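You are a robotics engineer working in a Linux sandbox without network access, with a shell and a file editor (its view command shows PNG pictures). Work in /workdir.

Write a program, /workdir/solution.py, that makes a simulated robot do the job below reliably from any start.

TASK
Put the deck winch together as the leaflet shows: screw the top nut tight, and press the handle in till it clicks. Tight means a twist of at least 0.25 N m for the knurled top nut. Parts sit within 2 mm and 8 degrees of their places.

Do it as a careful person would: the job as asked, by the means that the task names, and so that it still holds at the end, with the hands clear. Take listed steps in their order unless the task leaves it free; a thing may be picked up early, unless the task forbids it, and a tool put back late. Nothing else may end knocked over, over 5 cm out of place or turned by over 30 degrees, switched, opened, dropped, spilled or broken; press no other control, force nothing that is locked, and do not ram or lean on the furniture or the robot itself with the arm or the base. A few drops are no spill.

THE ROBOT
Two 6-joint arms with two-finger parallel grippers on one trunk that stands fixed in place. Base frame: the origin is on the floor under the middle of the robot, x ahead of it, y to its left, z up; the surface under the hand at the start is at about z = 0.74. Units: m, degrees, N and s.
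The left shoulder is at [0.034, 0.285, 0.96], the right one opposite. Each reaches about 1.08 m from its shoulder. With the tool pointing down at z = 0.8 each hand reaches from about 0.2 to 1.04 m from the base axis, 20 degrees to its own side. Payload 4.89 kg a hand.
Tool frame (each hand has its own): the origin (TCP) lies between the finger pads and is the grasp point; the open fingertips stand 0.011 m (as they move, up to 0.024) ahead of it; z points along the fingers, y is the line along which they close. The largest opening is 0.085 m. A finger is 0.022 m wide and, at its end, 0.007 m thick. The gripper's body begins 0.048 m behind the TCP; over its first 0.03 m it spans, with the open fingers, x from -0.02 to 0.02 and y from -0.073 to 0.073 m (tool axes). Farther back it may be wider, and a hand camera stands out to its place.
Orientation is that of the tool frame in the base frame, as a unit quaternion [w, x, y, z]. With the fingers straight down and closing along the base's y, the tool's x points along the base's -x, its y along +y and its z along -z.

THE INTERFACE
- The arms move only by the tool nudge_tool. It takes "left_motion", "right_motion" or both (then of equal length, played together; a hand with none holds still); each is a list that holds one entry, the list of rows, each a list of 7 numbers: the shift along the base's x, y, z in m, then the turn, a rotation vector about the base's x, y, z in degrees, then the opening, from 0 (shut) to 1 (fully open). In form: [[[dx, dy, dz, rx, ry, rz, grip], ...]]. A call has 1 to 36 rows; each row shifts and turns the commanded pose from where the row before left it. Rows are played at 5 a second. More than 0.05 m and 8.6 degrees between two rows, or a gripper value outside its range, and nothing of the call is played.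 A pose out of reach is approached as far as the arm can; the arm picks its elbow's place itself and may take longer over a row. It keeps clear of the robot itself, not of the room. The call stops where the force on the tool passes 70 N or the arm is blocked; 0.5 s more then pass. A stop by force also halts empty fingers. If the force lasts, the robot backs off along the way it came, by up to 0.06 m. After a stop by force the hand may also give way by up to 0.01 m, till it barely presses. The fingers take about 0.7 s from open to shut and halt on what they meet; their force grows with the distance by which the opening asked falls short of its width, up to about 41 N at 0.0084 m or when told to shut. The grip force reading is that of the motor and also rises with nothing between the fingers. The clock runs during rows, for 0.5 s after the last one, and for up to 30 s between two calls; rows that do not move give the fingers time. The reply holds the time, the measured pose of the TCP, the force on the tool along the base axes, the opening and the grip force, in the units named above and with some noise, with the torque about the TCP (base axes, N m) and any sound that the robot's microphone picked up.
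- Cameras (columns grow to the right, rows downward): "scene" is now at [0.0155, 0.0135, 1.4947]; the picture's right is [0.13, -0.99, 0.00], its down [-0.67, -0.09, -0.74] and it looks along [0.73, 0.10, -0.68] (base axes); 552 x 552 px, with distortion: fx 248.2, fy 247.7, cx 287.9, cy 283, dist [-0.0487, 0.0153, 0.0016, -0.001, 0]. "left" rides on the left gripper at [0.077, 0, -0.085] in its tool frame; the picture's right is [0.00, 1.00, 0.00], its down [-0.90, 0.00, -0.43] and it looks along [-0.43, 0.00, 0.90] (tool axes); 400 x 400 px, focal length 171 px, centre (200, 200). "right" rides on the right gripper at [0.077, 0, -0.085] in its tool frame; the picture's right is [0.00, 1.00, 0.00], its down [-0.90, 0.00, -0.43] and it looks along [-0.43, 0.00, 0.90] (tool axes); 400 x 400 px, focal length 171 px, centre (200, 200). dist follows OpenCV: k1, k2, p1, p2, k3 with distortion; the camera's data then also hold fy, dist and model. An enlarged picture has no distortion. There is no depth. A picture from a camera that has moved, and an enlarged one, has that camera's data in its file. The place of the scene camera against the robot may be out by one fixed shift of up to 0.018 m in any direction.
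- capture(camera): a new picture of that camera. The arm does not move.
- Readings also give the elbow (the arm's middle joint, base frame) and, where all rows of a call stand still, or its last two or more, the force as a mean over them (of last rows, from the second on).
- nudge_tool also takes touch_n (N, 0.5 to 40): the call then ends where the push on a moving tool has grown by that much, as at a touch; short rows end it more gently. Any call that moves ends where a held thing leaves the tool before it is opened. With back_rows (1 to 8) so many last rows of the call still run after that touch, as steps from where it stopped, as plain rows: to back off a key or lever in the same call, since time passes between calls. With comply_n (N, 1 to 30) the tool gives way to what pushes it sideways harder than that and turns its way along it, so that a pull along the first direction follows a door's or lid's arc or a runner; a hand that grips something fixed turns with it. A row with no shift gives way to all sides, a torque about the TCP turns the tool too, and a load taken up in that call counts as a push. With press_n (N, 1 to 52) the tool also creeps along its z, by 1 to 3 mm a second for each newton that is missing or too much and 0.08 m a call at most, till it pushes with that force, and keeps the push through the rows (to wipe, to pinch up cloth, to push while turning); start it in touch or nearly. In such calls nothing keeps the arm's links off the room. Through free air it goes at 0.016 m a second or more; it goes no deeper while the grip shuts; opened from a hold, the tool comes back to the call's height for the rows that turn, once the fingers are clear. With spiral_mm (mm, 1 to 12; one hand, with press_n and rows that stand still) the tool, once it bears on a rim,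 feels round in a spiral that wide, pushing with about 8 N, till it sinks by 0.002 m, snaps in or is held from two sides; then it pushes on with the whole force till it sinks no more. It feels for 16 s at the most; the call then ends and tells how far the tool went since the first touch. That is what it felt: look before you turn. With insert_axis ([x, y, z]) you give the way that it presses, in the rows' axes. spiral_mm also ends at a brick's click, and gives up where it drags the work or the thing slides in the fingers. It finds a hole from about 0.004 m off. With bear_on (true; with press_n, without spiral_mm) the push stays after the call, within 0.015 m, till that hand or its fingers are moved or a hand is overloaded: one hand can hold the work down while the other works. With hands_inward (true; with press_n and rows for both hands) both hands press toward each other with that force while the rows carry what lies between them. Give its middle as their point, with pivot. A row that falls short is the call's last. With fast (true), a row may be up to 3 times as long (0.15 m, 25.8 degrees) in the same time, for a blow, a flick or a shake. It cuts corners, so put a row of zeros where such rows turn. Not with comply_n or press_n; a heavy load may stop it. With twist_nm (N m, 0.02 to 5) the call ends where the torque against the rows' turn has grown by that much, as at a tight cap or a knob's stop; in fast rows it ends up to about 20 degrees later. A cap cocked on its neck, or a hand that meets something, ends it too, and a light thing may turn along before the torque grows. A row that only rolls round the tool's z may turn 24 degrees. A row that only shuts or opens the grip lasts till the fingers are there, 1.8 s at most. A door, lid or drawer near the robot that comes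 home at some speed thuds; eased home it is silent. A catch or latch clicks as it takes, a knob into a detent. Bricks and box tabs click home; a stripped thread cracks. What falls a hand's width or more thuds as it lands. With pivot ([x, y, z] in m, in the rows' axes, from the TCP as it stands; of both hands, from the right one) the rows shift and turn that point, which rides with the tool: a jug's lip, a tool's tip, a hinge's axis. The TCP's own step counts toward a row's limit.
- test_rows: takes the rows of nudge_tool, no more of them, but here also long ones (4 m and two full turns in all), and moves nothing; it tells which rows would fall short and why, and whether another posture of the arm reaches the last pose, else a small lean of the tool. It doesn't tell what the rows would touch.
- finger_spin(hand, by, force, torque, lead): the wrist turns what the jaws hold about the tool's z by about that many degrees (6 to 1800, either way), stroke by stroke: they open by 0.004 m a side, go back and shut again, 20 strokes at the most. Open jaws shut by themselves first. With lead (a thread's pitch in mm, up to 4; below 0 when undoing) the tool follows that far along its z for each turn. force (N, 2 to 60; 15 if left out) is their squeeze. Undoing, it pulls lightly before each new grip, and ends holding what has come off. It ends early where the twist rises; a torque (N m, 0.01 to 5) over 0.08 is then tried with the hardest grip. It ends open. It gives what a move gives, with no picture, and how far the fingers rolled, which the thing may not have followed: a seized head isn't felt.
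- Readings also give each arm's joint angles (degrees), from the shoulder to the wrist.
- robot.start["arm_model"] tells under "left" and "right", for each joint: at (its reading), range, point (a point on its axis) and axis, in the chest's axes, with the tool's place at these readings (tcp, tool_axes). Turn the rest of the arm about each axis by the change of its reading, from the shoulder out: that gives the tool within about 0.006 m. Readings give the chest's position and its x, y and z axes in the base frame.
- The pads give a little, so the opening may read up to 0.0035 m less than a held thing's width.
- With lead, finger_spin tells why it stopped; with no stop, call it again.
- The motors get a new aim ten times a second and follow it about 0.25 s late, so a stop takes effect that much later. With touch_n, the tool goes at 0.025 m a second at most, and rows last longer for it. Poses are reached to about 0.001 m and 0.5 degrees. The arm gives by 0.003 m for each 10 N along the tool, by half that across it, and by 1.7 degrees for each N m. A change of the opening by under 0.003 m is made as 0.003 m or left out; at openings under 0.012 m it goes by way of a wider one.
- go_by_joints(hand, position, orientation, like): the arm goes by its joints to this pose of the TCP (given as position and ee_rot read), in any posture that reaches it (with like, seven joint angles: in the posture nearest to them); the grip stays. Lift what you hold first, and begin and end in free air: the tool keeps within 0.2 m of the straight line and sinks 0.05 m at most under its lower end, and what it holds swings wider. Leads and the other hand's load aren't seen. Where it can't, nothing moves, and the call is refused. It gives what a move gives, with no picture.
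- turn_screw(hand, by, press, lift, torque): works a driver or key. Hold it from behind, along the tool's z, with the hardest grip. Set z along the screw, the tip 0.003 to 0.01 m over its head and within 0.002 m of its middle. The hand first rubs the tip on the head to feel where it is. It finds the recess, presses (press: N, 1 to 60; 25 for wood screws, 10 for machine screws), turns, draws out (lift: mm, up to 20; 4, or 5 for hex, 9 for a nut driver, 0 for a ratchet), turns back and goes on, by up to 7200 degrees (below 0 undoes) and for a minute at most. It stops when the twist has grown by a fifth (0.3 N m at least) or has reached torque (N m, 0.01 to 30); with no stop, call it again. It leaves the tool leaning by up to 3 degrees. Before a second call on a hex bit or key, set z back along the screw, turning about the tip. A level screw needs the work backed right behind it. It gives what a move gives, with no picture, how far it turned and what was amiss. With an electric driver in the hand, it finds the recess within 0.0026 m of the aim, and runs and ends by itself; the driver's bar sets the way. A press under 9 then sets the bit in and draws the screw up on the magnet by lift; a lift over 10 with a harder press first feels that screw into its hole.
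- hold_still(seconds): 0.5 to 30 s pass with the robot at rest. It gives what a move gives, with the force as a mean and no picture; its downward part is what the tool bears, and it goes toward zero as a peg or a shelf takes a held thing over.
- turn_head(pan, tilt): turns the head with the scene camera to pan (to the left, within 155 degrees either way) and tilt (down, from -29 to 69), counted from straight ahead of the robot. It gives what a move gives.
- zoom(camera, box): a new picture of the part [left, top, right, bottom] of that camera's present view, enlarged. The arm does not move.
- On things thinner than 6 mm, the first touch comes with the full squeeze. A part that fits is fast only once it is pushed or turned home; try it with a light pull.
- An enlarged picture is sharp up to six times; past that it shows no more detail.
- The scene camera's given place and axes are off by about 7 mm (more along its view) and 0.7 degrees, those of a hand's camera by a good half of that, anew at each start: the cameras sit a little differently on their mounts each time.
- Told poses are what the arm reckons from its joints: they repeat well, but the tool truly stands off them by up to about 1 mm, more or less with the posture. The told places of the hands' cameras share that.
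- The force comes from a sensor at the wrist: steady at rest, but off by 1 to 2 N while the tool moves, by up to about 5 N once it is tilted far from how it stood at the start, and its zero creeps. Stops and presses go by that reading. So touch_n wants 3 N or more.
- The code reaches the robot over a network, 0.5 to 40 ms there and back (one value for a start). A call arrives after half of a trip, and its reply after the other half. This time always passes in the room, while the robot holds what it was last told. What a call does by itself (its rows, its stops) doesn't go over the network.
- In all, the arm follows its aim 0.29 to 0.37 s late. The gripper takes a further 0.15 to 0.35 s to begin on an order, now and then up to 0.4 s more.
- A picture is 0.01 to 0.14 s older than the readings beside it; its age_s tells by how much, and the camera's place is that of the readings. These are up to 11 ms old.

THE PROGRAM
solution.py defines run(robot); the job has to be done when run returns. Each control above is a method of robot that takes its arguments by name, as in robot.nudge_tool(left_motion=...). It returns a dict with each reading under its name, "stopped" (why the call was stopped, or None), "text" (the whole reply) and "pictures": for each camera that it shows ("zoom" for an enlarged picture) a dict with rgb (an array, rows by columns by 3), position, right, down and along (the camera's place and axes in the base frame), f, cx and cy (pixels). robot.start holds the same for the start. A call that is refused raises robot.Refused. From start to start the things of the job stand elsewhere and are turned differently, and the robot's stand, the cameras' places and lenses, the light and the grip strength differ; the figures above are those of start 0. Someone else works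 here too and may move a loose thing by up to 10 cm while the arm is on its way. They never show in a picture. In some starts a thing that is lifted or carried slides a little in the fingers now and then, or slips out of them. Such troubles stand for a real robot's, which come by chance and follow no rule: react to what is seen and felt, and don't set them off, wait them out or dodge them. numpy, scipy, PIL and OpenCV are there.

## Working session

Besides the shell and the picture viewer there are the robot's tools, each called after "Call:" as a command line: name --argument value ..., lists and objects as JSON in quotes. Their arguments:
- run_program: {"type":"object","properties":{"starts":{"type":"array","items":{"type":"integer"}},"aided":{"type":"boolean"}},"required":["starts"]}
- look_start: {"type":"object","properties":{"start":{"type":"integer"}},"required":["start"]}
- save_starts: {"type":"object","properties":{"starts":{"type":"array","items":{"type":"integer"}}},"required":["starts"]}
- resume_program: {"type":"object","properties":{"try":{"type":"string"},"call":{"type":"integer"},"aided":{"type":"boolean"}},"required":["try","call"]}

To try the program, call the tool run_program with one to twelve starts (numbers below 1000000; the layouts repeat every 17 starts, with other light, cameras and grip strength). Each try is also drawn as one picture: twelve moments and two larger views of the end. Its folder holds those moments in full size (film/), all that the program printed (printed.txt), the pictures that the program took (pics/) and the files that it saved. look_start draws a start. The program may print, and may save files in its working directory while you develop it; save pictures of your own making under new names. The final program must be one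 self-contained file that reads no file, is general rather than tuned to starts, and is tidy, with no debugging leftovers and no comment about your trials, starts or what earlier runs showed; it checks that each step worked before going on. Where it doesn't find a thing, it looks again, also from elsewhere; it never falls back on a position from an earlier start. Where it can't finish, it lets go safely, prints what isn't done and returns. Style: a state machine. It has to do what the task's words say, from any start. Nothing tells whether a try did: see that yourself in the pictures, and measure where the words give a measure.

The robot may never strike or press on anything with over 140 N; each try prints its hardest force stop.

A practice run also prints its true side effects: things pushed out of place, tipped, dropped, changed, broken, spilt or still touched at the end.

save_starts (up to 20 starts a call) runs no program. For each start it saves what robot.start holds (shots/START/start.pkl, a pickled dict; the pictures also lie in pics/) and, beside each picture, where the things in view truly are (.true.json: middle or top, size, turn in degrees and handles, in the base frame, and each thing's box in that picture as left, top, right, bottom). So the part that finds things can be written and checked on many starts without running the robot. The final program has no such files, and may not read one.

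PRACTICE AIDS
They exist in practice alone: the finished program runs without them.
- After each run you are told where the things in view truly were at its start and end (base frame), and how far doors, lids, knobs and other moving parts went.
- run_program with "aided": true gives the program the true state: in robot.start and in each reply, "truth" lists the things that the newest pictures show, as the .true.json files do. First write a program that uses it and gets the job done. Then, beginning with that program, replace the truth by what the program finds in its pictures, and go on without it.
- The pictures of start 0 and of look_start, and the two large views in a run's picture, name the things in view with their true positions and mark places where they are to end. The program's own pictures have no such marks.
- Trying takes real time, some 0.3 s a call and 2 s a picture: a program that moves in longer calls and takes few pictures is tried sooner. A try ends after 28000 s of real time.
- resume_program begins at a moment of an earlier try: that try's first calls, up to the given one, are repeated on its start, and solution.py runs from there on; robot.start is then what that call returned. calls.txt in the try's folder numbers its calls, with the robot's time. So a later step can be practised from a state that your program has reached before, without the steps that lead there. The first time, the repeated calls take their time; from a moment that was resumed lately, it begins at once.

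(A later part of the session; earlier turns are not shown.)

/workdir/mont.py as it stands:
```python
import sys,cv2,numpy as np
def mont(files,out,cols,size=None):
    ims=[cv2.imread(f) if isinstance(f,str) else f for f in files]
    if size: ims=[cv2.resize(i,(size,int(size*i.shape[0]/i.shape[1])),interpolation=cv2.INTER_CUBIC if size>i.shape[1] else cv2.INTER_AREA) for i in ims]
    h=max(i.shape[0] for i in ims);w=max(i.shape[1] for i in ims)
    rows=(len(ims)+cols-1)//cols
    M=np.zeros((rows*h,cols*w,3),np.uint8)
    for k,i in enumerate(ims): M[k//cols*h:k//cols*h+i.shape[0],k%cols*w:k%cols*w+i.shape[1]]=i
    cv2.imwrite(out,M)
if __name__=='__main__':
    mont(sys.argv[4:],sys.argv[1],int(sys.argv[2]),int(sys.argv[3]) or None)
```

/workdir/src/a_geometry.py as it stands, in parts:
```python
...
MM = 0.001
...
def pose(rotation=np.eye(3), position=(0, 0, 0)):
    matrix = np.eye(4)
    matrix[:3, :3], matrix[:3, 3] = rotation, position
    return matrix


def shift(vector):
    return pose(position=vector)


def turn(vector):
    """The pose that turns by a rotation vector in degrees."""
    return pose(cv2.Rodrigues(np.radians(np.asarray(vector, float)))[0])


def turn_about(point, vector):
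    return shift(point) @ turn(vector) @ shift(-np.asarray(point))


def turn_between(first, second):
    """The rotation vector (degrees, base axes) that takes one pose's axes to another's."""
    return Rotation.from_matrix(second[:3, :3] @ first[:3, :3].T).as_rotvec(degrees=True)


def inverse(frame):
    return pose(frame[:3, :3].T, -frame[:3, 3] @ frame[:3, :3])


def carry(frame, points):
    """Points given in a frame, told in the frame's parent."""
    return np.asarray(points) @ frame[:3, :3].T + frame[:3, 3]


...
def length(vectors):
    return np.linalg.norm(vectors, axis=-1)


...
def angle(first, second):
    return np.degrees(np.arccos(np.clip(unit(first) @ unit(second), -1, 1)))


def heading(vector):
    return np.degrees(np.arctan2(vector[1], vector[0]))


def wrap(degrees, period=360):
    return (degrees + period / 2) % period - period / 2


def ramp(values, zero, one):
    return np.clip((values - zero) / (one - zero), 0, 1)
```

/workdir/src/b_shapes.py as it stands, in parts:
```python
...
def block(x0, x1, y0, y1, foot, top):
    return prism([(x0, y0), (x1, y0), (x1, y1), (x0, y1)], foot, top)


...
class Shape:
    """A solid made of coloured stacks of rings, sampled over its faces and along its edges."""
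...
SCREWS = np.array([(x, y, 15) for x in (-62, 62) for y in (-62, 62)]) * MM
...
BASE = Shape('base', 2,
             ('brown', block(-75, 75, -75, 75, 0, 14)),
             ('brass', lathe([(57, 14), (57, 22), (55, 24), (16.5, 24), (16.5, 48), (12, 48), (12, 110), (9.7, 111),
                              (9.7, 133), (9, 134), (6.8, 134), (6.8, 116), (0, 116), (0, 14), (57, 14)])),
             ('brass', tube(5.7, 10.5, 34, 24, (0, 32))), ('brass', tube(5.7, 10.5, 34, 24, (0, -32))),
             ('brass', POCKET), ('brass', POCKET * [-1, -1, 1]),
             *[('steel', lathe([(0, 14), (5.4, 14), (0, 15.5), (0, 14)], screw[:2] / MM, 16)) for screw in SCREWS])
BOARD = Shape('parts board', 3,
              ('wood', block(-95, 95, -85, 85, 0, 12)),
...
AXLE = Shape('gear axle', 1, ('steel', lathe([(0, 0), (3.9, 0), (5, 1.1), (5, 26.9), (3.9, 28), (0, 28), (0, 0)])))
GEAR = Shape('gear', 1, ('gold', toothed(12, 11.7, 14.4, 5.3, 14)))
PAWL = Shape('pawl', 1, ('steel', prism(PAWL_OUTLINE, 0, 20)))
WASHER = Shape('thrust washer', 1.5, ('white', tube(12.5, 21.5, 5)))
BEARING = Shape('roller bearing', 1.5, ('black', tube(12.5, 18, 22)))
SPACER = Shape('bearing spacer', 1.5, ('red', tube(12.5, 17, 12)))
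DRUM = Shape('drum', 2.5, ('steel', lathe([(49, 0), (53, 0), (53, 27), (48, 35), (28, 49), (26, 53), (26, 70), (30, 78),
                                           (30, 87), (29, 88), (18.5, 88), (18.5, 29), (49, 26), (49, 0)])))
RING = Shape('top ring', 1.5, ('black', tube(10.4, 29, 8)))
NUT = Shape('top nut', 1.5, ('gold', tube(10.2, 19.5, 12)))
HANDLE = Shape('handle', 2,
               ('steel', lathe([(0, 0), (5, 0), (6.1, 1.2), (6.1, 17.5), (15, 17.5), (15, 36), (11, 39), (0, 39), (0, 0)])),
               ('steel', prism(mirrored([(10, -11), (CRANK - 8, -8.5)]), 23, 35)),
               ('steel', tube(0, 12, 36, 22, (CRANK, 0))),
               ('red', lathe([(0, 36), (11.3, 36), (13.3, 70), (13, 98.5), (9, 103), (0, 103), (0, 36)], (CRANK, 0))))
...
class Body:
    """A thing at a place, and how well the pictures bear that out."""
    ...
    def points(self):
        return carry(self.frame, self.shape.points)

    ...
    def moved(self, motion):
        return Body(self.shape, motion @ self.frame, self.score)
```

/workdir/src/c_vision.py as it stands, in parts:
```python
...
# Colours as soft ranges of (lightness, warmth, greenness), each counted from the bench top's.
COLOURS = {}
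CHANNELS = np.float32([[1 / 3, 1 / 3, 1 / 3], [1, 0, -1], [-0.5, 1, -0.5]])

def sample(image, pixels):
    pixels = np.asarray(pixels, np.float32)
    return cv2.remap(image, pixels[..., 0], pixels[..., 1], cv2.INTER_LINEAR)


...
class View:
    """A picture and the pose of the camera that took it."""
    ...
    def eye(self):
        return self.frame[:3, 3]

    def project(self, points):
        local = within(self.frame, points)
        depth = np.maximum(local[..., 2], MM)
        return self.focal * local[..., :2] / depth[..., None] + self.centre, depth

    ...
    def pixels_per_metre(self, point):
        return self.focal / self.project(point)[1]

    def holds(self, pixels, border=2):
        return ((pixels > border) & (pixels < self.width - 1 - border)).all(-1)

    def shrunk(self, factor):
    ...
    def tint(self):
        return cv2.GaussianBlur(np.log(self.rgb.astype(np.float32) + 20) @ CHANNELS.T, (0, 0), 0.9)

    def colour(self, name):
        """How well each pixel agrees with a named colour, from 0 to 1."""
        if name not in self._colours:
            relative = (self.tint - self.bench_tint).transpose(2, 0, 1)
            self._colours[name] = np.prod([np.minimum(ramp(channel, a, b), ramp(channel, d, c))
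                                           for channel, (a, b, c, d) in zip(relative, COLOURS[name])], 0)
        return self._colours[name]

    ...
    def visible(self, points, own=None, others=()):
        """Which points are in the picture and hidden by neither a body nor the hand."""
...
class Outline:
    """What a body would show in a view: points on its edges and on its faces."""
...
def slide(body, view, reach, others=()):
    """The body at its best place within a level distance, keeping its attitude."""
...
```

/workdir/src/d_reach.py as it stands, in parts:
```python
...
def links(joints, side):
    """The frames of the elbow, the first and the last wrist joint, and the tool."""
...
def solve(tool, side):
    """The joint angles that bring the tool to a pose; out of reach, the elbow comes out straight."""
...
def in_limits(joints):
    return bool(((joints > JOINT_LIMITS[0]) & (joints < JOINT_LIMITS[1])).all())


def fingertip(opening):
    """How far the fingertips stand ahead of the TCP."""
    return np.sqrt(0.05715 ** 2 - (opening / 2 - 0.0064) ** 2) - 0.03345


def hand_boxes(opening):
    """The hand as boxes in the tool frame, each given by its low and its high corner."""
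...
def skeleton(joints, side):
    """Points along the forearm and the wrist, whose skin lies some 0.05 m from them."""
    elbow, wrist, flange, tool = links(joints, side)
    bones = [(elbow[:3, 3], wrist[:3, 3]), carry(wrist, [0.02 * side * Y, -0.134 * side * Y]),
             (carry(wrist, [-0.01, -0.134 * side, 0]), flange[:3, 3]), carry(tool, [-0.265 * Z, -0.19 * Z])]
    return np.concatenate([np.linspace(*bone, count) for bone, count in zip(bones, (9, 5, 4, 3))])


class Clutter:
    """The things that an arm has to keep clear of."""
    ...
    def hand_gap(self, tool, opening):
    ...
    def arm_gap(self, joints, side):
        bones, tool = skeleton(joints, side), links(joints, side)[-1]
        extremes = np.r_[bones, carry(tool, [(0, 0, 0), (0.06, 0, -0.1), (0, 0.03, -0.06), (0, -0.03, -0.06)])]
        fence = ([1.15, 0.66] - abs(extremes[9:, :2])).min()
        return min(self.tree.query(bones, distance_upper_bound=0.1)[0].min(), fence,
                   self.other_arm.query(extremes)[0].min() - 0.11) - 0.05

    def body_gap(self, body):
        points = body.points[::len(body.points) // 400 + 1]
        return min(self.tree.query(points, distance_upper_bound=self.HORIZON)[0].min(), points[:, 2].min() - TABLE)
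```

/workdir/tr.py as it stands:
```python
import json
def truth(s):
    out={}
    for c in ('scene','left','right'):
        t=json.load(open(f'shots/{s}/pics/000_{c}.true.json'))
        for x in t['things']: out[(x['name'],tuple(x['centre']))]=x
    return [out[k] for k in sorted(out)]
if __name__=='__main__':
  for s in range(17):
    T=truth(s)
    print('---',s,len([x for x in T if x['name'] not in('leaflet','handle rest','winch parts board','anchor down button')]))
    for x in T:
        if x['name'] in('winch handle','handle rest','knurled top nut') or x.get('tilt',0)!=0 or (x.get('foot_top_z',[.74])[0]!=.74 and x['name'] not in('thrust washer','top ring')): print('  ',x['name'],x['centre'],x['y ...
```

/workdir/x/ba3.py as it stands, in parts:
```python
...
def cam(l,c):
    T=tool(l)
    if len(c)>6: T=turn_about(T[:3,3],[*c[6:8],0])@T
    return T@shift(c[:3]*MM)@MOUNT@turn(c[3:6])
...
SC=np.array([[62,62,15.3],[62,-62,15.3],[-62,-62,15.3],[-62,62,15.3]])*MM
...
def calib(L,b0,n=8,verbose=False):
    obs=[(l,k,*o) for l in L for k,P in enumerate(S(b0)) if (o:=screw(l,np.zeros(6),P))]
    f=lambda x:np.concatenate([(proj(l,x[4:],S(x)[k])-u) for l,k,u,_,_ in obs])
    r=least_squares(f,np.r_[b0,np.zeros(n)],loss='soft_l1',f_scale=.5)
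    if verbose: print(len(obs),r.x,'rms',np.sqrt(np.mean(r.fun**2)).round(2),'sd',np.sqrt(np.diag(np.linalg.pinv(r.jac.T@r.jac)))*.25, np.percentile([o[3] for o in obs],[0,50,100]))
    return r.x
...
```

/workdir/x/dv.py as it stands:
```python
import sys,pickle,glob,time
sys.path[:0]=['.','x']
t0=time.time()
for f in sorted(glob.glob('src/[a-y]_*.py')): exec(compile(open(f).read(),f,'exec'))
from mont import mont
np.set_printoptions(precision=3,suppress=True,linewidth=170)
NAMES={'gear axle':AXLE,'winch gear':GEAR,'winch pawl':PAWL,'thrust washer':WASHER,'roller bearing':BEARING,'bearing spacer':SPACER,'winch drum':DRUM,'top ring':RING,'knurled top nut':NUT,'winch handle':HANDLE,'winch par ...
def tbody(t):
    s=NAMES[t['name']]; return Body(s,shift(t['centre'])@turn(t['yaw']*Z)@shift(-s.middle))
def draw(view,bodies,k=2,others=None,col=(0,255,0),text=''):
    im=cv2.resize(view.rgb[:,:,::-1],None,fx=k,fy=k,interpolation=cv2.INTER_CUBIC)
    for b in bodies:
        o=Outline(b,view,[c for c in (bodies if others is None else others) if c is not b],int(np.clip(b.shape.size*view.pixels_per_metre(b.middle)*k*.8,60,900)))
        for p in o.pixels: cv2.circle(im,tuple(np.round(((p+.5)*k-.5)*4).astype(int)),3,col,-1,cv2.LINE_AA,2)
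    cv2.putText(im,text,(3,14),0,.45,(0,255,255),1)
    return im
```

```bash
cd /workdir && cat > x/col.py <<'E'
exec(open('/workdir/x/dv.py').read())
import ba3
ba3.SC[:,2]=.0147
def views(s):
    L=pickle.load(open(f'runs/006_start{s}/log.pkl','rb'))
    b0=np.array({1:[790,-100,740,0.],3:[740,50,740,0.],8:[690,50,740,0.]}[s])
    B=[tbody(t) for t in L[0]['all'] if t['name'] in NAMES]+[Body(BASE,shift(b0[:3]*MM))]
    V=[]
    for h in('left','right'):
        x=ba3.calib([l for l in L if l['h']==h and l['tag']=='cal'],b0,8)
        for l in L:
            if l['h']==h:
                p=l['pic'];v=View(p['rgb'],p['f'],(p['cx']-.5,p['cy']-.5),shift((b0-x[:4])[:3]*MM)@ba3.cam(l,x[4:]));v.tag=l['tag'];v.h=h;V.append(v)
    for l in L[:2]:
        p=l['pic'];v=View(p['rgb'],p['f'],(p['cx']-.5,p['cy']-.5),pose(np.array([p['right'],p['down'],p['along']]).T,p['position']));v.tag=l['tag'];v.h='scene';V.append(v)
    return V,B
if __name__=='__main__':
  out={}
  for s in(1,3,8):
    V,B=views(s)
    for v in V:
        t=v.tint[::4,::4].reshape(-1,3); m=(t[:,1]<-.15)&(t[:,0]>4.2)
        if m.mean()<.03: continue
        bt=np.median(t[m],0)
        if s==1: print(s,v.h,v.tag,bt,m.mean().round(2),np.percentile(t[m]-bt,[3,97],axis=0).T.ravel(),np.sqrt(v.faint).round(3))
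        if v.h=='scene': continue
        for b in B:
            if b.shape is HANDLE and s!=1: continue
            o=Outline(b,v,[c for c in B if c is not b])
            if not o.usable: continue
            c=sample(v.tint,o.face_pixels[:,None])[:,0]-bt
            for n in set(o.face_colours): out.setdefault((n,b.shape.name),[]).append(c[o.face_colours==n])
  for k in sorted(out):
    c=np.concatenate(out[k]); print(k,len(c),*np.percentile(c,[5,20,50,80,95],axis=0).T.round(2))
E
python x/col.py
```

```text
1 left tile [ 4.9  -0.23  0.02] 0.88 [-0.19  0.1  -0.02  0.02 -0.01  0.01] 0.027
1 left tile [ 4.82 -0.23  0.02] 0.36 [-0.33  0.07 -0.02  0.04 -0.01  0.01] 0.03
1 left tile [ 4.95 -0.23  0.02] 0.3 [-0.52  0.05 -0.02  0.05 -0.01  0.01] 0.03
1 left tile [ 4.82 -0.23  0.02] 0.73 [-0.34  0.09 -0.02  0.03 -0.01  0.01] 0.029
1 left cal [ 4.94 -0.23  0.02] 0.58 [-0.42  0.11 -0.02  0.04 -0.01  0.01] 0.03
1 left cal [ 4.73 -0.23  0.02] 0.41 [-0.34  0.14 -0.03  0.04 -0.01  0.01] 0.036
1 left cal [ 4.81 -0.23  0.02] 0.5 [-0.42  0.14 -0.02  0.04 -0.01  0.01] 0.034
1 left cal [ 4.91 -0.24  0.02] 0.57 [-0.42  0.09 -0.02  0.04 -0.01  0.01] 0.031
1 left cal [ 4.86 -0.24  0.02] 0.57 [-0.42  0.08 -0.02  0.04 -0.01  0.01] 0.032
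1 left cal [ 4.81 -0.23  0.02] 0.57 [-0.41  0.09 -0.02  0.04 -0.01  0.01] 0.033
1 left gear axle [ 4.83 -0.23  0.02] 0.99 [-0.13  0.05 -0.02  0.02 -0.01  0.01] 0.027
1 left knurled top nut [ 4.86 -0.23  0.02] 0.69 [-0.37  0.09 -0.02  0.04 -0.01  0.01] 0.028
1 left knurled top nut [ 4.84 -0.23  0.02] 0.59 [-0.4   0.07 -0.02  0.04 -0.01  0.01] 0.028
1 right tile [ 5.   -0.29  0.03] 0.9 [-0.28  0.08 -0.02  0.02 -0.01  0.01] 0.024
1 right tile [ 5.07 -0.29  0.03] 0.56 [-0.4   0.1  -0.02  0.03 -0.01  0.01] 0.024
1 right tile [ 4.93 -0.29  0.03] 0.56 [-0.39  0.08 -0.02  0.04 -0.01  0.01] 0.026
1 right tile [ 5.02 -0.29  0.03] 0.8 [-0.36  0.08 -0.02  0.03 -0.01  0.01] 0.025
1 right cal [ 4.9  -0.29  0.03] 0.51 [-0.47  0.09 -0.02  0.05 -0.01  0.01] 0.029
1 right cal [ 4.89 -0.28  0.03] 0.42 [-0.42  0.15 -0.02  0.06 -0.01  0.01] 0.031
1 right cal [ 4.88 -0.28  0.03] 0.42 [-0.43  0.08 -0.03  0.06 -0.01  0.01] 0.031
1 right cal [ 4.93 -0.29  0.03] 0.53 [-0.44  0.07 -0.02  0.05 -0.01  0.01] 0.029
1 right cal [ 4.94 -0.29  0.03] 0.55 [-0.45  0.08 -0.02  0.04 -0.01  0.01] 0.028
1 right cal [ 4.96 -0.29  0.03] 0.54 [-0.52  0.09 -0.02  0.05 -0.01  0.01] 0.028
1 right gear axle [ 5.02 -0.29  0.03] 0.95 [-0.21  0.06 -0.02  0.02 -0.01  0.01] 0.024
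1 right winch pawl [ 4.88 -0.29  0.03] 0.84 [-0.3   0.11 -0.02  0.04 -0.01  0.01] 0.026
1 right winch pawl [ 4.89 -0.29  0.03] 0.6 [-0.46  0.12 -0.02  0.06 -0.01  0.01] 0.027
1 right winch handle [ 4.95 -0.29  0.03] 0.57 [-0.39  0.12 -0.02  0.03 -0.01  0.01] 0.025
1 right winch handle [ 4.97 -0.29  0.03] 0.42 [-0.38  0.1  -0.02  0.04 -0.01  0.01] 0.025
1 scene scene [ 5.   -0.24  0.01] 0.38 [-0.54  0.16 -0.06  0.05 -0.01  0.22] 0.031
1 scene scene [ 5.01 -0.24  0.01] 0.58 [-0.41  0.08 -0.02  0.03 -0.01  0.01] 0.03
(np.str_('black'), 'roller bearing') 1939 [-1.02 -0.79 -0.62 -0.46 -0.29] [-0.06 -0.01  0.1   0.21  0.23] [-0.03 -0.03 -0.02 -0.    0.01]
(np.str_('black'), 'top ring') 917 [-0.82 -0.74 -0.61 -0.08  0.07] [-0.    0.03  0.23  0.37  0.55] [-0.04 -0.03 -0.02 -0.    0.01]
(np.str_('brass'), 'base') 1148 [-0.92 -0.59 -0.35 -0.21 -0.01] [0.88 0.96 1.   1.05 1.28] [0.   0.05 0.07 0.07 0.08]
(np.str_('brown'), 'base') 1282 [-0.72 -0.44 -0.29 -0.18 -0.01] [0.32 0.6  0.85 0.92 0.97] [-0.05 -0.04 -0.01  0.    0.05]
(np.str_('gold'), 'gear') 881 [-0.84 -0.51 -0.33 -0.2   0.02] [0.2  0.54 0.93 1.07 1.1 ] [0.01 0.06 0.15 0.19 0.2 ]
(np.str_('gold'), 'top nut') 1330 [-0.73 -0.55 -0.32 -0.1   0.13] [0.42 0.7  1.   1.09 1.11] [0.06 0.13 0.18 0.2  0.21]
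(np.str_('paper'), 'leaflet') 519 [-0.57 -0.25  0.01  0.24  0.32] [0.23 0.3  0.32 0.33 0.42] [-0.03 -0.02 -0.01 -0.01 -0.  ]
(np.str_('red'), 'bearing spacer') 1119 [-0.99 -0.75 -0.41 -0.2  -0.07] [0.35 0.62 0.87 1.   1.14] [-0.39 -0.36 -0.32 -0.23 -0.12]
(np.str_('red'), 'handle') 55 [-0.53 -0.45 -0.28 -0.15 -0.03] [0.75 0.9  1.25 1.37 1.39] [-0.24 -0.23 -0.22 -0.2  -0.11]
(np.str_('steel'), 'base') 45 [-0.15 -0.07  0.12  0.21  0.3 ] [0.23 0.24 0.3  0.45 0.52] [-0.04 -0.04 -0.03 -0.02 -0.02]
(np.str_('steel'), 'drum') 546 [-0.17  0.01  0.22  0.32  0.43] [0.14 0.21 0.23 0.24 0.27] [-0.03 -0.03 -0.03 -0.02 -0.02]
(np.str_('steel'), 'gear axle') 2534 [-0.27 -0.13  0.09  0.28  0.48] [0.03 0.14 0.22 0.24 0.27] [-0.03 -0.03 -0.02 -0.01 -0.  ]
(np.str_('steel'), 'handle') 206 [-0.2  -0.04  0.06  0.2   0.37] [0.22 0.23 0.24 0.29 0.45] [-0.04 -0.03 -0.02 -0.02 -0.01]
(np.str_('steel'), 'pawl') 4090 [-0.34 -0.13 -0.03  0.08  0.29] [0.06 0.14 0.19 0.21 0.22] [-0.03 -0.03 -0.02 -0.02 -0.01]
(np.str_('white'), 'thrust washer') 907 [-0.25 -0.03  0.29  0.4   0.42] [0.   0.31 0.33 0.38 0.5 ] [-0.01 -0.01 -0.01 -0.    0.01]
(np.str_('wood'), 'handle rest') 765 [-0.59 -0.34 -0.13  0.06  0.21] [0.28 0.52 0.58 0.61 0.64] [-0.02  0.    0.01  0.02  0.02]
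(np.str_('wood'), 'parts board') 1019 [-0.43 -0.06  0.09  0.14  0.19] [-0.    0.35  0.59  0.61  0.63] [-0.01  0.    0.01  0.02  0.02]
```

```bash
cd /workdir && python - <<'E'
s=open('src/c_vision.py').read()
s=s.replace("COLOURS = {}\n",'''ANY, NEUTRAL = (-9, -8, 8, 9), (-0.11, -0.06, 0.03, 0.08)
COLOURS = {'bench': ((-1, -0.7, 0.4, 0.6), (-0.14, -0.07, 0.06, 0.12), NEUTRAL),
           'black': ((-9, -8, -0.45, -0.2), (0, 0.1, 0.33, 0.45), NEUTRAL),
           'steel': ((-0.65, -0.4, 8, 9), (0.06, 0.13, 0.32, 0.45), NEUTRAL),
           'white': ((-0.15, 0.1, 8, 9), (0.13, 0.2, 0.42, 0.5), NEUTRAL),
           'paper': ((-0.9, -0.55, 8, 9), (0.13, 0.2, 0.42, 0.5), NEUTRAL),
           'wood': (ANY, (0.4, 0.48, 0.7, 0.8), (-0.06, -0.02, 0.05, 0.09)),
           'brown': (ANY, (0.5, 0.68, 1.05, 1.2), (-0.12, -0.07, 0.02, 0.05)),
           'brass': (ANY, (0.7, 0.85, 8, 9), (0, 0.03, 0.11, 0.15)),
           'gold': (ANY, (0.45, 0.7, 8, 9), (0.06, 0.11, 8, 9)),
           'red': (ANY, (0.45, 0.7, 8, 9), (-9, -8, -0.17, -0.1))}
''')
open('src/c_vision.py','w').write(s)
E
cat > src/e_arm.py <<'E'
# ---------------------------------------------------------------- one arm with its hand and camera

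MOUNT = shift([0.077, 0, -0.085]) @ turn(-25.4 * Y) @ turn(90 * Z)
STILL = np.zeros(6)
PARKED = np.array([-32, -15, 105, 90, 90, 0.0])


class Trouble(Exception):
    """A step did not work out."""


def picture_frame(picture):
    axes = np.array([picture['right'], picture['down'], picture['along']]).T
    return pose(Rotation.from_matrix(axes).as_matrix(), picture['position'])


def enlarge(robot, camera, whole, point, span):
    """An enlarged picture of so many metres round a point, as the camera tells it."""
    half = np.clip(span / 2 * whole.pixels_per_metre(point), whole.width / 12, whole.width / 2)
    middle = np.clip(whole.project(point)[0], half, whole.width - half)
    picture = robot.zoom(camera=camera, box=np.r_[middle - half, middle + half].tolist())['pictures']['zoom']
    return View(picture['rgb'], picture['f'], (picture['cx'] - 0.5, picture['cy'] - 0.5), picture_frame(picture))


class Arm:
    """Moves one arm. Its poses are true ones: the arm's own reckoning is put right by the calibration."""

    def __init__(self, robot, name, side):
        self.robot, self.name, self.side = robot, name, side
        self.reply = robot.start
        picture = robot.start['pictures'][name]
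        self.lens = picture['rgb'], picture['f'], (picture['cx'], picture['cy'])
        self.aim = self.told
        self.opening = WIDEST
        self.mount, self.joint_errors, self.stand = MOUNT, np.zeros(6), np.eye(4)
        self.bench_tint = None
        self.load = None

    def read(self, key):
        return np.asarray(self.reply[f'{self.name}_{key}'], float)

    @property
    def told(self):
        return pose(Rotation.from_quat(np.roll(self.read('ee_rot'), -1)).as_matrix(), self.read('position'))

    def true(self, told):
        return self.stand @ links(solve(told, self.side) + self.joint_errors, self.side)[-1]

    @property
    def tool(self):
        return self.true(self.told)

    @property
    def joints(self):
        return solve(self.tool, self.side)

    @property
    def width(self):
        return float(np.clip(self.read('gripper_width'), 0, WIDEST))

    @property
    def held(self):
        return self.load.moved(self.tool)

    def order(self, control, **options):
        """Runs a control whose end pose is not known beforehand."""
        self.reply = control(**options)
        self.aim = self.told
        return self.reply

    def play(self, rows, **options):
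        """Plays rows of shifts and turns; tells why they were stopped, if they were."""
        rows = [[*map(float, row), float(self.opening / WIDEST)] for row in rows]
        for first in range(0, len(rows), 36):
            if self.order(self.robot.nudge_tool, **{f'{self.name}_motion': [rows[first:first + 36]]}, **options)['stopped']:
                break
        return self.reply['stopped']

    def follow(self, tools, **options):
        """Goes through a list of poses, one to a row."""
        aims = [self.aim] + [links(solve(inverse(self.stand) @ tool, self.side) - self.joint_errors, self.side)[-1]
                             for tool in tools]
        rows = [np.r_[after[:3, 3] - before[:3, 3], turn_between(before, after)] for before, after in zip(aims, aims[1:])]
        stopped = self.play(rows + [STILL, STILL], **options)
        if not stopped:
            lag = self.told[:3, 3] - aims[-1][:3, 3]
            if length(lag) > 5 * MM:
                return 'the arm fell short'
            self.aim = shift(0.3 * lag) @ turn_about(aims[-1][:3, 3], 0.3 * turn_between(aims[-1], self.told)) @ aims[-1]
        return stopped

    def glide(self, goal, step=0.012, **options):
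        """Goes to a pose in a straight line."""
        start = self.true(self.aim)
        offset, twist = goal[:3, 3] - start[:3, 3], turn_between(start, goal)
        count = int(np.ceil(max(length(offset) / step, length(twist) / 5, 1)))
        return self.follow([shift(offset * part) @ turn_about(start[:3, 3], twist * part) @ start
                            for part in np.arange(1, count + 1) / count], **options)

    def rise(self, height):
        return self.glide(shift(height * Z) @ self.true(self.aim))

    def set_opening(self, opening):
        self.opening = float(np.clip(opening, 0, WIDEST))
        self.play([STILL] * 4)

    def gap(self, joints, clutter):
        tool = links(joints, self.side)[-1]
        return min(clutter.arm_gap(joints, self.side), clutter.hand_gap(tool, self.width),
                   clutter.body_gap(self.load.moved(tool)) if self.load else 1)

    def raised(self, joints, height):
        while links(joints, self.side)[-1][2, 3] < height and joints[1] > -40:
            joints = joints - [0, 1, 0, 1, 0, 0]
        return joints

    def spaced(self, start, end, fineness=1):
        """Postures from one to another, the first left out, near enough to each other for a row each."""
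        tools = [links(joints, self.side)[-1] for joints in np.linspace(start, end, 9)]
        rows = max(max(length(after[:3, 3] - before[:3, 3]) / 0.035, length(turn_between(before, after)) / 7)
                   for before, after in zip(tools, tools[1:]))
        return list(np.linspace(start, end, int(np.ceil(8 * rows * fineness)) + 1)[1:])

    def routes(self, start, end):
        """Ways between two postures, as lists of corners, from the straight one to the high and drawn-in ones."""
        yield [start, end]
        for height in 0.11, 0.17, 0.24, 0.32, 0.42:
            yield [start, self.raised(start, TABLE + height), self.raised(end, TABLE + height), end]
        for height, far_height in itertools.product((0.32, 0.17, 0), repeat=2):
            drawn_in = [np.r_[joints[0], -10, 100, joints[3] - joints[1] - joints[2] + 90, joints[4:]] for joints in (start, end)]
            yield [start, self.raised(start, TABLE + height), *drawn_in, self.raised(end, TABLE + far_height), end]

    def travel(self, goal, clutter):
        """Goes to a pose by a way that keeps the arm, the hand and its load clear of everything."""
        ends = self.joints, solve(goal, self.side)
        berths = [(links(joints, self.side)[-1][:3, 3], self.gap(joints, clutter)) for joints in ends]

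        def clear(joints):
            place = links(joints, self.side)[-1][:3, 3]
            wanted = min(min(gap, 0.012) - 2 * MM + 0.1 * max(length(place - end) - 0.03, 0) for end, gap in berths)
            return self.gap(joints, clutter) > min(wanted, 0.02)

        for corners in self.routes(*ends):
            legs = [leg for leg in zip(corners, corners[1:]) if length(leg[1] - leg[0])]
            if all(clear(joints) for leg in legs for joints in self.spaced(*leg, fineness=3)):
                postures = [joints for leg in legs for joints in self.spaced(*leg) + [leg[1]]]
                if stopped := self.follow([links(joints, self.side)[-1] for joints in postures]):
                    raise Trouble(f'the {self.name} arm was stopped on its way: {stopped}')
                return True
        return False

    def camera(self, tool):
        return View(*self.lens, tool @ self.mount, [(tool, *box) for box in hand_boxes(self.width)[:9]])

    def photograph(self, point, span):
        whole = self.camera(self.tool)
        view = enlarge(self.robot, self.name, whole, point, span)
        view.told = pose((view.frame @ inverse(MOUNT))[:3, :3], self.read('position'))
        view.frame, view.screens = self.true(view.told) @ self.mount, whole.screens
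        self.bench_tint = view.balance(self.bench_tint)
        return view


E
python - <<'E'
s=open('/workdir/src/c_vision.py').read()
s=s.replace('''    def colour(self, name):''','''    def balance(self, known=None):
        """Takes the bench top's tint, which is the commonest bluish one, as the zero of all colours."""
        tints = self.tint[::4, ::4].reshape(-1, 3)
        if known is None:
            warmth = np.sort(tints[:, 1])[:len(tints) // 2]
            window = len(warmth) // 3
            commonest = warmth[np.argmin(warmth[window:] - warmth[:-window]) + window // 2]
            known = np.median(tints[abs(tints[:, 1] - commonest) < 0.03], 0)
        self.bench_tint = known
        return known

    def colour(self, name):''')
open('/workdir/src/c_vision.py','w').write(s)
E
```

```text
(no output)
```

```bash
cd /workdir && cat > src/f_bench.py <<'E'
# ---------------------------------------------------------------- knowing the bench

def find_screw(view, guess):
    """The pixel of the middle of a pale screw head near a point of the brown plate, or None."""
    steps = np.arange(-40, 41) * 0.4
    across, along = np.meshgrid(steps, steps)
    pale = -sample(view.tint[..., 1], view.project(guess + np.dstack([across, along, 0 * across]) * MM)[0])
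    smooth = cv2.GaussianBlur(pale, (0, 0), 6)[26:-26, 26:-26]
    middle = steps[26:][list(cv2.minMaxLoc(smooth)[3])]
    for _ in range(3):
        radius = np.hypot(across - middle[0], along - middle[1])
        head, plate = pale[radius < 4], pale[(radius > 6.8) & (radius < 8.5)]
        weights = ramp((pale - np.median(plate)) / max(np.median(head) - np.median(plate), 0.2), 0.3, 0.7) * (radius < 7.5)
        if weights.sum() < 1:
            return None
        middle = np.array([np.average(across, weights=weights), np.average(along, weights=weights)])
    pixel = view.project(guess + np.r_[middle, 0] * MM)[0]
    return pixel if head.min() - plate.max() > 0.08 and view.holds(pixel, 12) else None


def vantages(point, distances):
    """Tool poses from which a hand's camera sees a point, each with its line of sight."""
    for distance, yaw, tilt, lean in itertools.product(distances, range(0, 360, 30), (0, 15, 30, 45), (0, -20)):
        hand, sight = turn(yaw * Z) @ turn((180 - tilt - lean) * Y), (turn(yaw * Z) @ turn((180 - tilt) * Y))[:3, 2]
        yield shift(point - distance * sight - carry(hand, MOUNT[:3, 3])) @ hand, sight


class Bench:
    """What is known of the things on the bench, and the looking that keeps it true."""

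    def __init__(self, robot):
        self.robot = robot
        self.arms = [Arm(robot, 'left', 1), Arm(robot, 'right', -1)]
        self.base = None
        self.furniture, self.loose, self.fitted = [], [], []

    def bodies(self, *without):
        return [body for body in [self.base] + self.furniture + self.loose + self.fitted if body not in without]

    def other(self, arm):
        return self.arms[arm is self.arms[0]]

    def clutter(self, arm, *without):
        """What an arm has to avoid. The other arm counts as parked unless it holds something."""
        other = self.other(arm)
        joints = other.joints if other.load else PARKED
        bones = np.r_[skeleton(joints, other.side), carry(links(joints, other.side)[-1], [-0.03 * Z, 0.04 * X - 0.1 * Z])]
        return Clutter(self.bodies(*without) + ([other.held] if other.load else []), bones)

    def park(self, arm):
        if abs(arm.joints - PARKED).max() > 3:
            self.travel(arm, links(PARKED, arm.side)[-1])

    def travel(self, arm, goal):
        if not arm.travel(goal, self.clutter(arm)):
            raise Trouble(f'there is no clear way for the {arm.name} arm')

    def go(self, arm, goal):
        if not self.other(arm).load:
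            self.park(self.other(arm))
        self.travel(arm, goal)

    def look(self, body, arms, span, wish, distances=(0.18, 0.25, 0.33)):
        """A picture of a body from the free place that best meets a wish about the line of sight."""
        others, probes = self.bodies(body), body.points[::len(body.points) // 60 + 1] + 2 * MM * Z
        options = [(wish(sight, tool) + length(joints - arm.joints) / 400 + length(tool[:3, 3] - body.middle), arm, tool, joints)
                   for arm in arms for tool, sight in vantages(body.middle, distances)
                   if in_limits(joints := solve(tool, arm.side))]
        clutter, best = {arm: self.clutter(arm) for arm in arms}, (np.inf, None, None)
        for cost, arm, tool, joints in sorted(options, key=lambda option: option[0]):
            if cost < best[0] and arm.gap(joints, clutter[arm]) > 0.022:
                cost += 2 * (1 - arm.camera(tool).visible(probes, others=others).mean())
                best = min(best, (cost, arm, tool), key=lambda option: option[0])
        if best[1] is None:
            raise Trouble(f'no camera gets a view of the {body.shape.name}')
        self.go(*best[1:])
        return best[1].photograph(body.middle, span)

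    def calibrate(self):
        """Finds the base exactly, and with it the errors of the cameras' mounts and of the joints."""
        sightings = []
        plate = Body(PLATE, self.base.frame)
        for arm in self.arms:
            for yaw, tilt in (0, 0), (60, 30), (0, 45), (-60, 15), (-100, 45), (-160, 15):
                wanted = turn(yaw * arm.side * Z) @ turn((180 - tilt) * Y)
                view = self.look(plate, [arm], 0.26, distances=(0.24, 0.29, 0.34), wish=lambda sight, tool: (
                    angle(sight, wanted[:3, 2]) + angle(tool[:3, 1], wanted[:3, 1])) / 40)
                seen = fit(slide(self.base, view.shrunk(3), 0.05), [view], ON_THE_LEVEL)
                sightings += [(arm, view, screw, pixel) for screw in SCREWS
                              if (pixel := find_screw(view, carry(seen.frame, screw))) is not None]
                self.base, plate = seen, Body(PLATE, seen.frame)
        guess = shift(np.r_[self.base.frame[:2, 3], TABLE]) @ turn(heading(self.base.frame[:3, 0]) * Z)

        def misfits(unknowns):
            self.base = Body(BASE, guess @ shift(np.r_[unknowns[:2], 0] * MM) @ turn(unknowns[2] * Z))
            for arm, errors in zip(self.arms, unknowns[4:].reshape(2, -1)):
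                arm.stand, arm.mount = shift(unknowns[3] * MM * Z), shift(errors[:3] * MM) @ MOUNT @ turn(errors[3:6])
                arm.joint_errors = np.r_[errors[6:], 0]
            for arm, view in {sighting[:2] for sighting in sightings}:
                view.frame = arm.true(view.told) @ arm.mount
            gaps = [view.project(carry(self.base.frame, screw))[0] - pixel for _, view, screw, pixel in sightings]
            return np.r_[np.ravel(gaps) / 0.25, unknowns / ([99, 99, 99, 0.7] + 2 * (3 * [6] + 3 * [0.6] + 5 * [0.1]))]

        solution = least_squares(misfits, np.zeros(26), loss='soft_l1', f_scale=2)
        self.solution = solution.x
        good = length(misfits(solution.x)[:-26].reshape(-1, 2)) < 4
        print('cal', len(good), good.sum(), np.std(solution.fun[:-26]) * .25, solution.x.round(2), self.base.frame[:3, 3].round(4), heading(self.base.frame[:3, 0]))
        return all(sum(fits and sighting[0] is arm for fits, sighting in zip(good, sightings)) >= 13 for arm in self.arms)


E
cat > src/g_plan.py <<'E'
# ---------------------------------------------------------------- the leaflet's steps, and how to hold each part

@dataclass(eq=False)
class Grasp:
    """A pose of the tool in a part's frame, the part's width between the pads, and how poor a hold that is."""
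    frame: np.ndarray
    width: float
    cost: float


def pinches(width, low, at=0, azimuths=(0,), leans=(0, 10, 20, 30, 38, 46), cost=0.0):
    """Grasps across an upright line of a part, with the pads' lowest corner so many mm above its foot."""
    grasps = []
    for azimuth, lean in itertools.product(azimuths, sorted({sign * lean for lean in leans for sign in (1, -1)})):
        aside = np.sign(lean) * 7 * ramp(abs(lean), 0, 35)
        height = low + (11 - abs(aside)) * abs(np.sin(np.radians(lean)))
        frame = (shift(np.array([at, 0, height]) * MM) @ turn(azimuth * Z) @ turn((180 - lean) * Y)
                 @ shift([-aside * MM, 0, -fingertip(width * MM)]))
        grasps.append(Grasp(frame, width * MM, cost + abs(lean) / 60))
    return grasps


GRASPS = {AXLE: pinches(10, 12.5), GEAR: pinches(28.2, 2.5, azimuths=[15]), PAWL: pinches(17.5, 10, 4.25, (90, -90)),
          WASHER: pinches(43, 0), BEARING: pinches(36, 6) + pinches(36, 14, cost=0.1), SPACER: pinches(34, 2.5),
          DRUM: pinches(60, 64), RING: pinches(58, 1.2), NUT: pinches(39.5, 2.5),
          HANDLE: pinches(30, 19, azimuths=(0, 180))}


def likenesses(shape):
    """The turns that leave a part looking the same."""
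    spins = [turn(degrees * Z) for degrees in range(0, 360, {GEAR: 30, PAWL: 360, HANDLE: 360}.get(shape, 15))]
    return spins if shape in (DRUM, HANDLE) else spins + [turn_about(shape.middle, 180 * X) @ spin for spin in spins]


@dataclass(eq=False)
class Step:
    """A part's seat on the base, and how far above the seat it starts to go in or on."""
    shape: Shape
    place: tuple
    entry: float
    yaw: float = 0

    def seat(self, base):
        return Body(self.shape, base.frame @ shift(np.array(self.place) * MM) @ turn(self.yaw * Z))


STEPS = [Step(AXLE, (0, 32, 24), 0.010), Step(AXLE, (0, -32, 24), 0.010),
         Step(GEAR, (0, 32, 34), 0.018), Step(GEAR, (0, -32, 34), 0.018),
         Step(PAWL, (33, 0, 24), 0.008, -90), Step(PAWL, (-33, 0, 24), 0.008, 90),
         Step(WASHER, (0, 0, 48), 0.086), Step(BEARING, (0, 0, 53), 0.081), Step(SPACER, (0, 0, 75), 0.059),
         Step(BEARING, (0, 0, 87), 0.047), Step(DRUM, (0, 0, 24), 0.110), Step(RING, (0, 0, 112), 0.022),
         Step(NUT, (0, 0, 120), 0.014), Step(HANDLE, (0, 0, 116.5), 0.0175, -90)]
HOVER = 0.025


@dataclass
class Stance:
    """A pose of the tool at a part, how far the jaws can open there, and how awkward it is."""
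    tool: np.ndarray = None
    opening: float = 0.0
    cost: float = np.inf


@dataclass
class Transfer:
    """A way to take a part and put it somewhere else."""
    arm: Arm = None
    grasp: Grasp = None
    pick: Stance = None
    put: Stance = None
    cost: float = np.inf


def strain(joints):
    return abs(joints[5]) / 500 + abs(joints[4] - 90) / 150 + 0.5 * ramp(joints[2], 35, 15) if in_limits(joints) else np.inf


def best_stance(arm, clutter, body, grasp, rise, slacks, bound=np.inf):
    """The least awkward way for a hand to come straight down on a grasp of a body, if one costs less than the bound."""
    best = Stance(cost=bound)
    tools = [body.frame @ likeness @ grasp.frame for likeness in likenesses(body.shape)]
    heights = np.linspace(0, rise, int(rise / 0.02) + 2)
    for cost, tool in sorted(((strain(solve(tool, arm.side)), tool) for tool in tools), key=lambda option: option[0]):
        lifted = [shift(height * Z) @ tool for height in heights]
        postures = [solve(tool, arm.side) for tool in lifted] if cost < best.cost else []
        if not postures or not all(in_limits(joints) and clutter.arm_gap(joints, arm.side) > 0.012 for joints in postures):
            continue
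        for rank, slack in enumerate(slacks):
            opening, gap = min(grasp.width + slack, WIDEST), np.inf
            for place, width in [(tool, grasp.width)] + [(place, opening) for place in lifted]:
                if (gap := min(gap, clutter.hand_gap(place, width))) < 0.9 * MM:
                    break
            else:
                total = cost + 0.25 * rank + 0.6 * ramp(gap, 4 * MM, MM)
                best = min(best, Stance(tool, opening, total), key=lambda stance: stance.cost)
    return best if best.tool is not None else Stance()


def plan_transfer(bench, part, goal, entry):
    """The best way for either arm to carry a part to a goal in one hold."""
    best = Transfer()
    for arm in bench.arms:
        here, there = bench.clutter(arm), bench.clutter(arm, part)
        for grasp in sorted(GRASPS[part.shape], key=lambda grasp: grasp.cost):
            pick = best_stance(arm, here, part, grasp, 2 * HOVER, (0.016, 0.010, 0.006), best.cost - grasp.cost)
            if pick.cost < np.inf:
                put = best_stance(arm, there, goal, grasp, entry + HOVER, (0.007,), best.cost - grasp.cost - pick.cost)
                if put.cost < np.inf:
                    best = Transfer(arm, grasp, pick, put, grasp.cost + pick.cost + put.cost)
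    return best


E
python - <<'E'
s=open('/workdir/src/b_shapes.py').read()
s=s.replace("BOARD = Shape(","PLATE = Shape('base plate', 10, ('brown', block(-70, 70, -70, 70, 24, 25)))\nBOARD = Shape(")
open('/workdir/src/b_shapes.py','w').write(s)
E
cat > x/p1.py <<'E'
exec(open('/workdir/x/dv.py').read())
from tr import truth
class R: pass
for s in map(int,sys.argv[1:]):
    r=R(); r.start=pickle.load(open(f'shots/{s}/start.pkl','rb'))
    T=truth(s); b=Bench(r)
    w=[t for t in T if t['name']=='thrust washer'][0]['centre']
    b.base=Body(BASE,shift([w[0]-.068,w[1]-.267,.74]))
    for t in T:
        if t['name'] in NAMES: (b.loose if NAMES[t['name']] in GRASPS else b.furniture).append(tbody(t))
    print('start',s,b.base.frame[:3,3],[f.shape.name for f in b.furniture])
    for st in STEPS:
        P=[p for p in b.loose if p.shape is st.shape]
        if P:
            t=time.time();tr=plan_transfer(b,P[0],st.seat(b.base),st.entry)
            if tr.arm: print('  ',st.shape.name,P[0].middle,tr.arm.name,'lean %.0f'%(np.degrees(np.arcsin(-tr.pick.tool[2,0]))),'cost %.2f %.2f'%(tr.pick.cost,tr.put.cost),'yaw %.0f %.0f'%(wrap(heading(tr.pick.tool[:3,1])-90),wrap(heading(tr.put.tool[:3,1])-90)),'t %.1f'%(time.time()-t))
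            else: print('  ',st.shape.name,P[0].middle,'NONE','t %.1f'%(time.time()-t))
            b.loose.remove(P[0])
        b.fitted.append(st.seat(b.base))
E
python x/p1.py 1 2 9
```

```text
start 1 [ 0.79 -0.1   0.74] ['leaflet', 'parts board']
   gear axle [ 0.635 -0.162  0.754] NONE t 2.3
   gear axle [0.663 0.246 0.754] NONE t 1.6
   gear [ 0.519 -0.011  0.747] NONE t 1.0
   gear [0.751 0.309 0.747] NONE t 0.6
   pawl [ 0.858 -0.016  0.75 ] NONE t 0.5
   pawl [ 0.884 -0.172  0.75 ] NONE t 0.3
   thrust washer [0.858 0.167 0.763] NONE t 1.2
   roller bearing [ 0.599 -0.115  0.751] NONE t 3.7
   bearing spacer [ 1.008 -0.019  0.746] NONE t 0.2
   roller bearing [ 0.663 -0.272  0.751] NONE t 3.6
   drum [ 0.625 -0.383  0.784] NONE t 1.1
   top ring [0.855 0.075 0.765] NONE t 2.1
   top nut [0.687 0.104 0.746] NONE t 1.9
   handle [ 0.855 -0.428  0.797] NONE t 0.2
start 2 [0.74 0.   0.74] ['leaflet', 'parts board']
   gear axle [ 0.63  -0.009  0.754] NONE t 3.6
   gear axle [0.662 0.382 0.754] NONE t 1.0
   gear [0.701 0.474 0.747] NONE t 0.3
   gear [0.883 0.059 0.747] NONE t 0.8
   pawl [ 0.643 -0.082  0.75 ] NONE t 0.4
   thrust washer [0.808 0.267 0.763] NONE t 1.0
   roller bearing [ 0.559 -0.043  0.751] NONE t 4.2
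   bearing spacer [ 0.73  -0.174  0.746] NONE t 3.1
   roller bearing [0.944 0.014 0.751] NONE t 0.9
   drum [ 0.696 -0.287  0.784] NONE t 1.7
   top ring [0.805 0.175 0.765] NONE t 2.0
   top nut [0.606 0.077 0.746] NONE t 4.5
   handle [ 0.804 -0.347  0.797] NONE t 0.2
start 9 [ 0.76  -0.005  0.74 ] ['parts board']
   gear axle [0.529 0.197 0.754] NONE t 1.4
   gear [0.72  0.385 0.747] NONE t 0.6
   gear [0.804 0.374 0.747] NONE t 0.5
   pawl [0.642 0.054 0.75 ] NONE t 0.5
   pawl [ 0.938 -0.038  0.75 ] NONE t 0.1
   thrust washer [0.828 0.262 0.763] NONE t 1.2
   roller bearing [ 0.686 -0.209  0.751] NONE t 3.0
   bearing spacer [ 0.736 -0.152  0.746] NONE t 2.7
   roller bearing [ 1.004 -0.061  0.751] NONE t 0.4
   drum [ 0.733 -0.459  0.784] NONE t 0.8
   top ring [0.827 0.17  0.765] NONE t 1.6
   top nut [0.65  0.101 0.746] NONE t 3.2
   handle [ 0.857 -0.329  0.797] NONE t 0.1
```

```bash
cd /workdir && python - <<'E'
s=open('src/g_plan.py').read()
s=s.replace("here, there = bench.clutter(arm), bench.clutter(arm, part)","clutter = bench.clutter(arm, part)").replace("arm, here, part","arm, clutter, part").replace("arm, there, goal","arm, clutter, goal")
open('src/g_plan.py','w').write(s)
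E
python x/p1.py 1 2 9
```

```text
start 1 [ 0.79 -0.1   0.74] ['leaflet', 'parts board']
   gear axle [ 0.635 -0.162  0.754] right lean -10 cost 0.00 0.53 yaw 12 90 t 1.1
   gear axle [0.663 0.246 0.754] right lean 10 cost 0.02 0.55 yaw 33 90 t 1.1
   gear [ 0.519 -0.011  0.747] left lean 10 cost 0.32 0.53 yaw -24 -75 t 1.3
   gear [0.751 0.309 0.747] right lean 46 cost 0.33 0.46 yaw 35 75 t 1.1
   pawl [ 0.858 -0.016  0.75 ] NONE t 0.4
   pawl [ 0.884 -0.172  0.75 ] NONE t 0.3
   thrust washer [0.858 0.167 0.763] left lean 38 cost 0.05 0.22 yaw -15 -45 t 1.2
   roller bearing [ 0.599 -0.115  0.751] right lean 0 cost 0.01 0.27 yaw 14 15 t 1.5
   bearing spacer [ 1.008 -0.019  0.746] left lean 38 cost 0.71 0.46 yaw -13 -30 t 0.3
   roller bearing [ 0.663 -0.272  0.751] right lean 0 cost 0.01 0.00 yaw -5 15 t 0.3
   drum [ 0.625 -0.383  0.784] right lean 0 cost 0.01 0.00 yaw -14 15 t 0.2
   top ring [0.855 0.075 0.765] left lean 10 cost 0.00 0.49 yaw -15 -15 t 1.0
   top nut [0.687 0.104 0.746] right lean 0 cost 0.31 0.30 yaw 27 15 t 1.7
   handle [ 0.855 -0.428  0.797] right lean 0 cost 0.20 0.25 yaw 95 90 t 0.1
start 2 [0.74 0.   0.74] ['leaflet', 'parts board']
   gear axle [ 0.63  -0.009  0.754] right lean -10 cost 0.01 0.51 yaw 21 90 t 1.3
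   gear axle [0.662 0.382 0.754] left lean -10 cost 0.01 0.51 yaw 14 -90 t 0.6
   gear [0.701 0.474 0.747] left lean 10 cost 0.31 0.55 yaw 13 -75 t 0.5
   gear [0.883 0.059 0.747] left lean 10 cost 0.31 0.65 yaw -17 75 t 2.0
   pawl [ 0.643 -0.082  0.75 ] left lean 0 cost 0.18 0.64 yaw -121 0 t 0.7
   thrust washer [0.808 0.267 0.763] left lean 38 cost 0.01 0.25 yaw 0 -45 t 1.4
   roller bearing [ 0.559 -0.043  0.751] right lean 0 cost 0.00 0.29 yaw 25 15 t 1.8
   bearing spacer [ 0.73  -0.174  0.746] right lean 0 cost 0.31 0.41 yaw 13 15 t 5.5
   roller bearing [0.944 0.014 0.751] left lean 20 cost 0.08 0.03 yaw -27 -15 t 0.3
   drum [ 0.696 -0.287  0.784] right lean 0 cost 0.00 0.01 yaw 2 15 t 0.2
   top ring [0.805 0.175 0.765] left lean 0 cost 0.01 0.57 yaw -15 -15 t 1.1
   top nut [0.606 0.077 0.746] left lean 0 cost 0.30 0.31 yaw -19 -15 t 6.2
   handle [ 0.804 -0.347  0.797] right lean 0 cost 0.17 0.24 yaw 88 90 t 0.1
start 9 [ 0.76  -0.005  0.74 ] ['parts board']
   gear axle [0.529 0.197 0.754] right lean -10 cost 0.01 0.51 yaw 46 90 t 0.9
   gear [0.72  0.385 0.747] left lean 10 cost 0.35 0.55 yaw -5 -75 t 1.0
   gear [0.804 0.374 0.747] left lean -10 cost 0.34 0.52 yaw -8 -75 t 0.9
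   pawl [0.642 0.054 0.75 ] left lean 0 cost 0.07 0.64 yaw -58 0 t 0.7
   pawl [ 0.938 -0.038  0.75 ] NONE t 0.2
   thrust washer [0.828 0.262 0.763] left lean 38 cost 0.02 0.25 yaw 1 -45 t 1.3
   roller bearing [ 0.686 -0.209  0.751] right lean 0 cost 0.01 0.28 yaw 0 15 t 1.6
   bearing spacer [ 0.736 -0.152  0.746] right lean 0 cost 0.31 0.40 yaw 7 15 t 5.0
   roller bearing [ 1.004 -0.061  0.751] right lean 30 cost 0.12 0.04 yaw 19 15 t 0.3
   drum [ 0.733 -0.459  0.784] right lean 0 cost 0.01 0.01 yaw -22 15 t 0.1
   top ring [0.827 0.17  0.765] left lean 0 cost 0.01 0.57 yaw -14 -15 t 0.9
   top nut [0.65  0.101 0.746] right lean 0 cost 0.31 0.31 yaw 36 15 t 5.4
   handle [ 0.857 -0.329  0.797] right lean 0 cost 0.18 0.24 yaw 94 90 t 0.1
```

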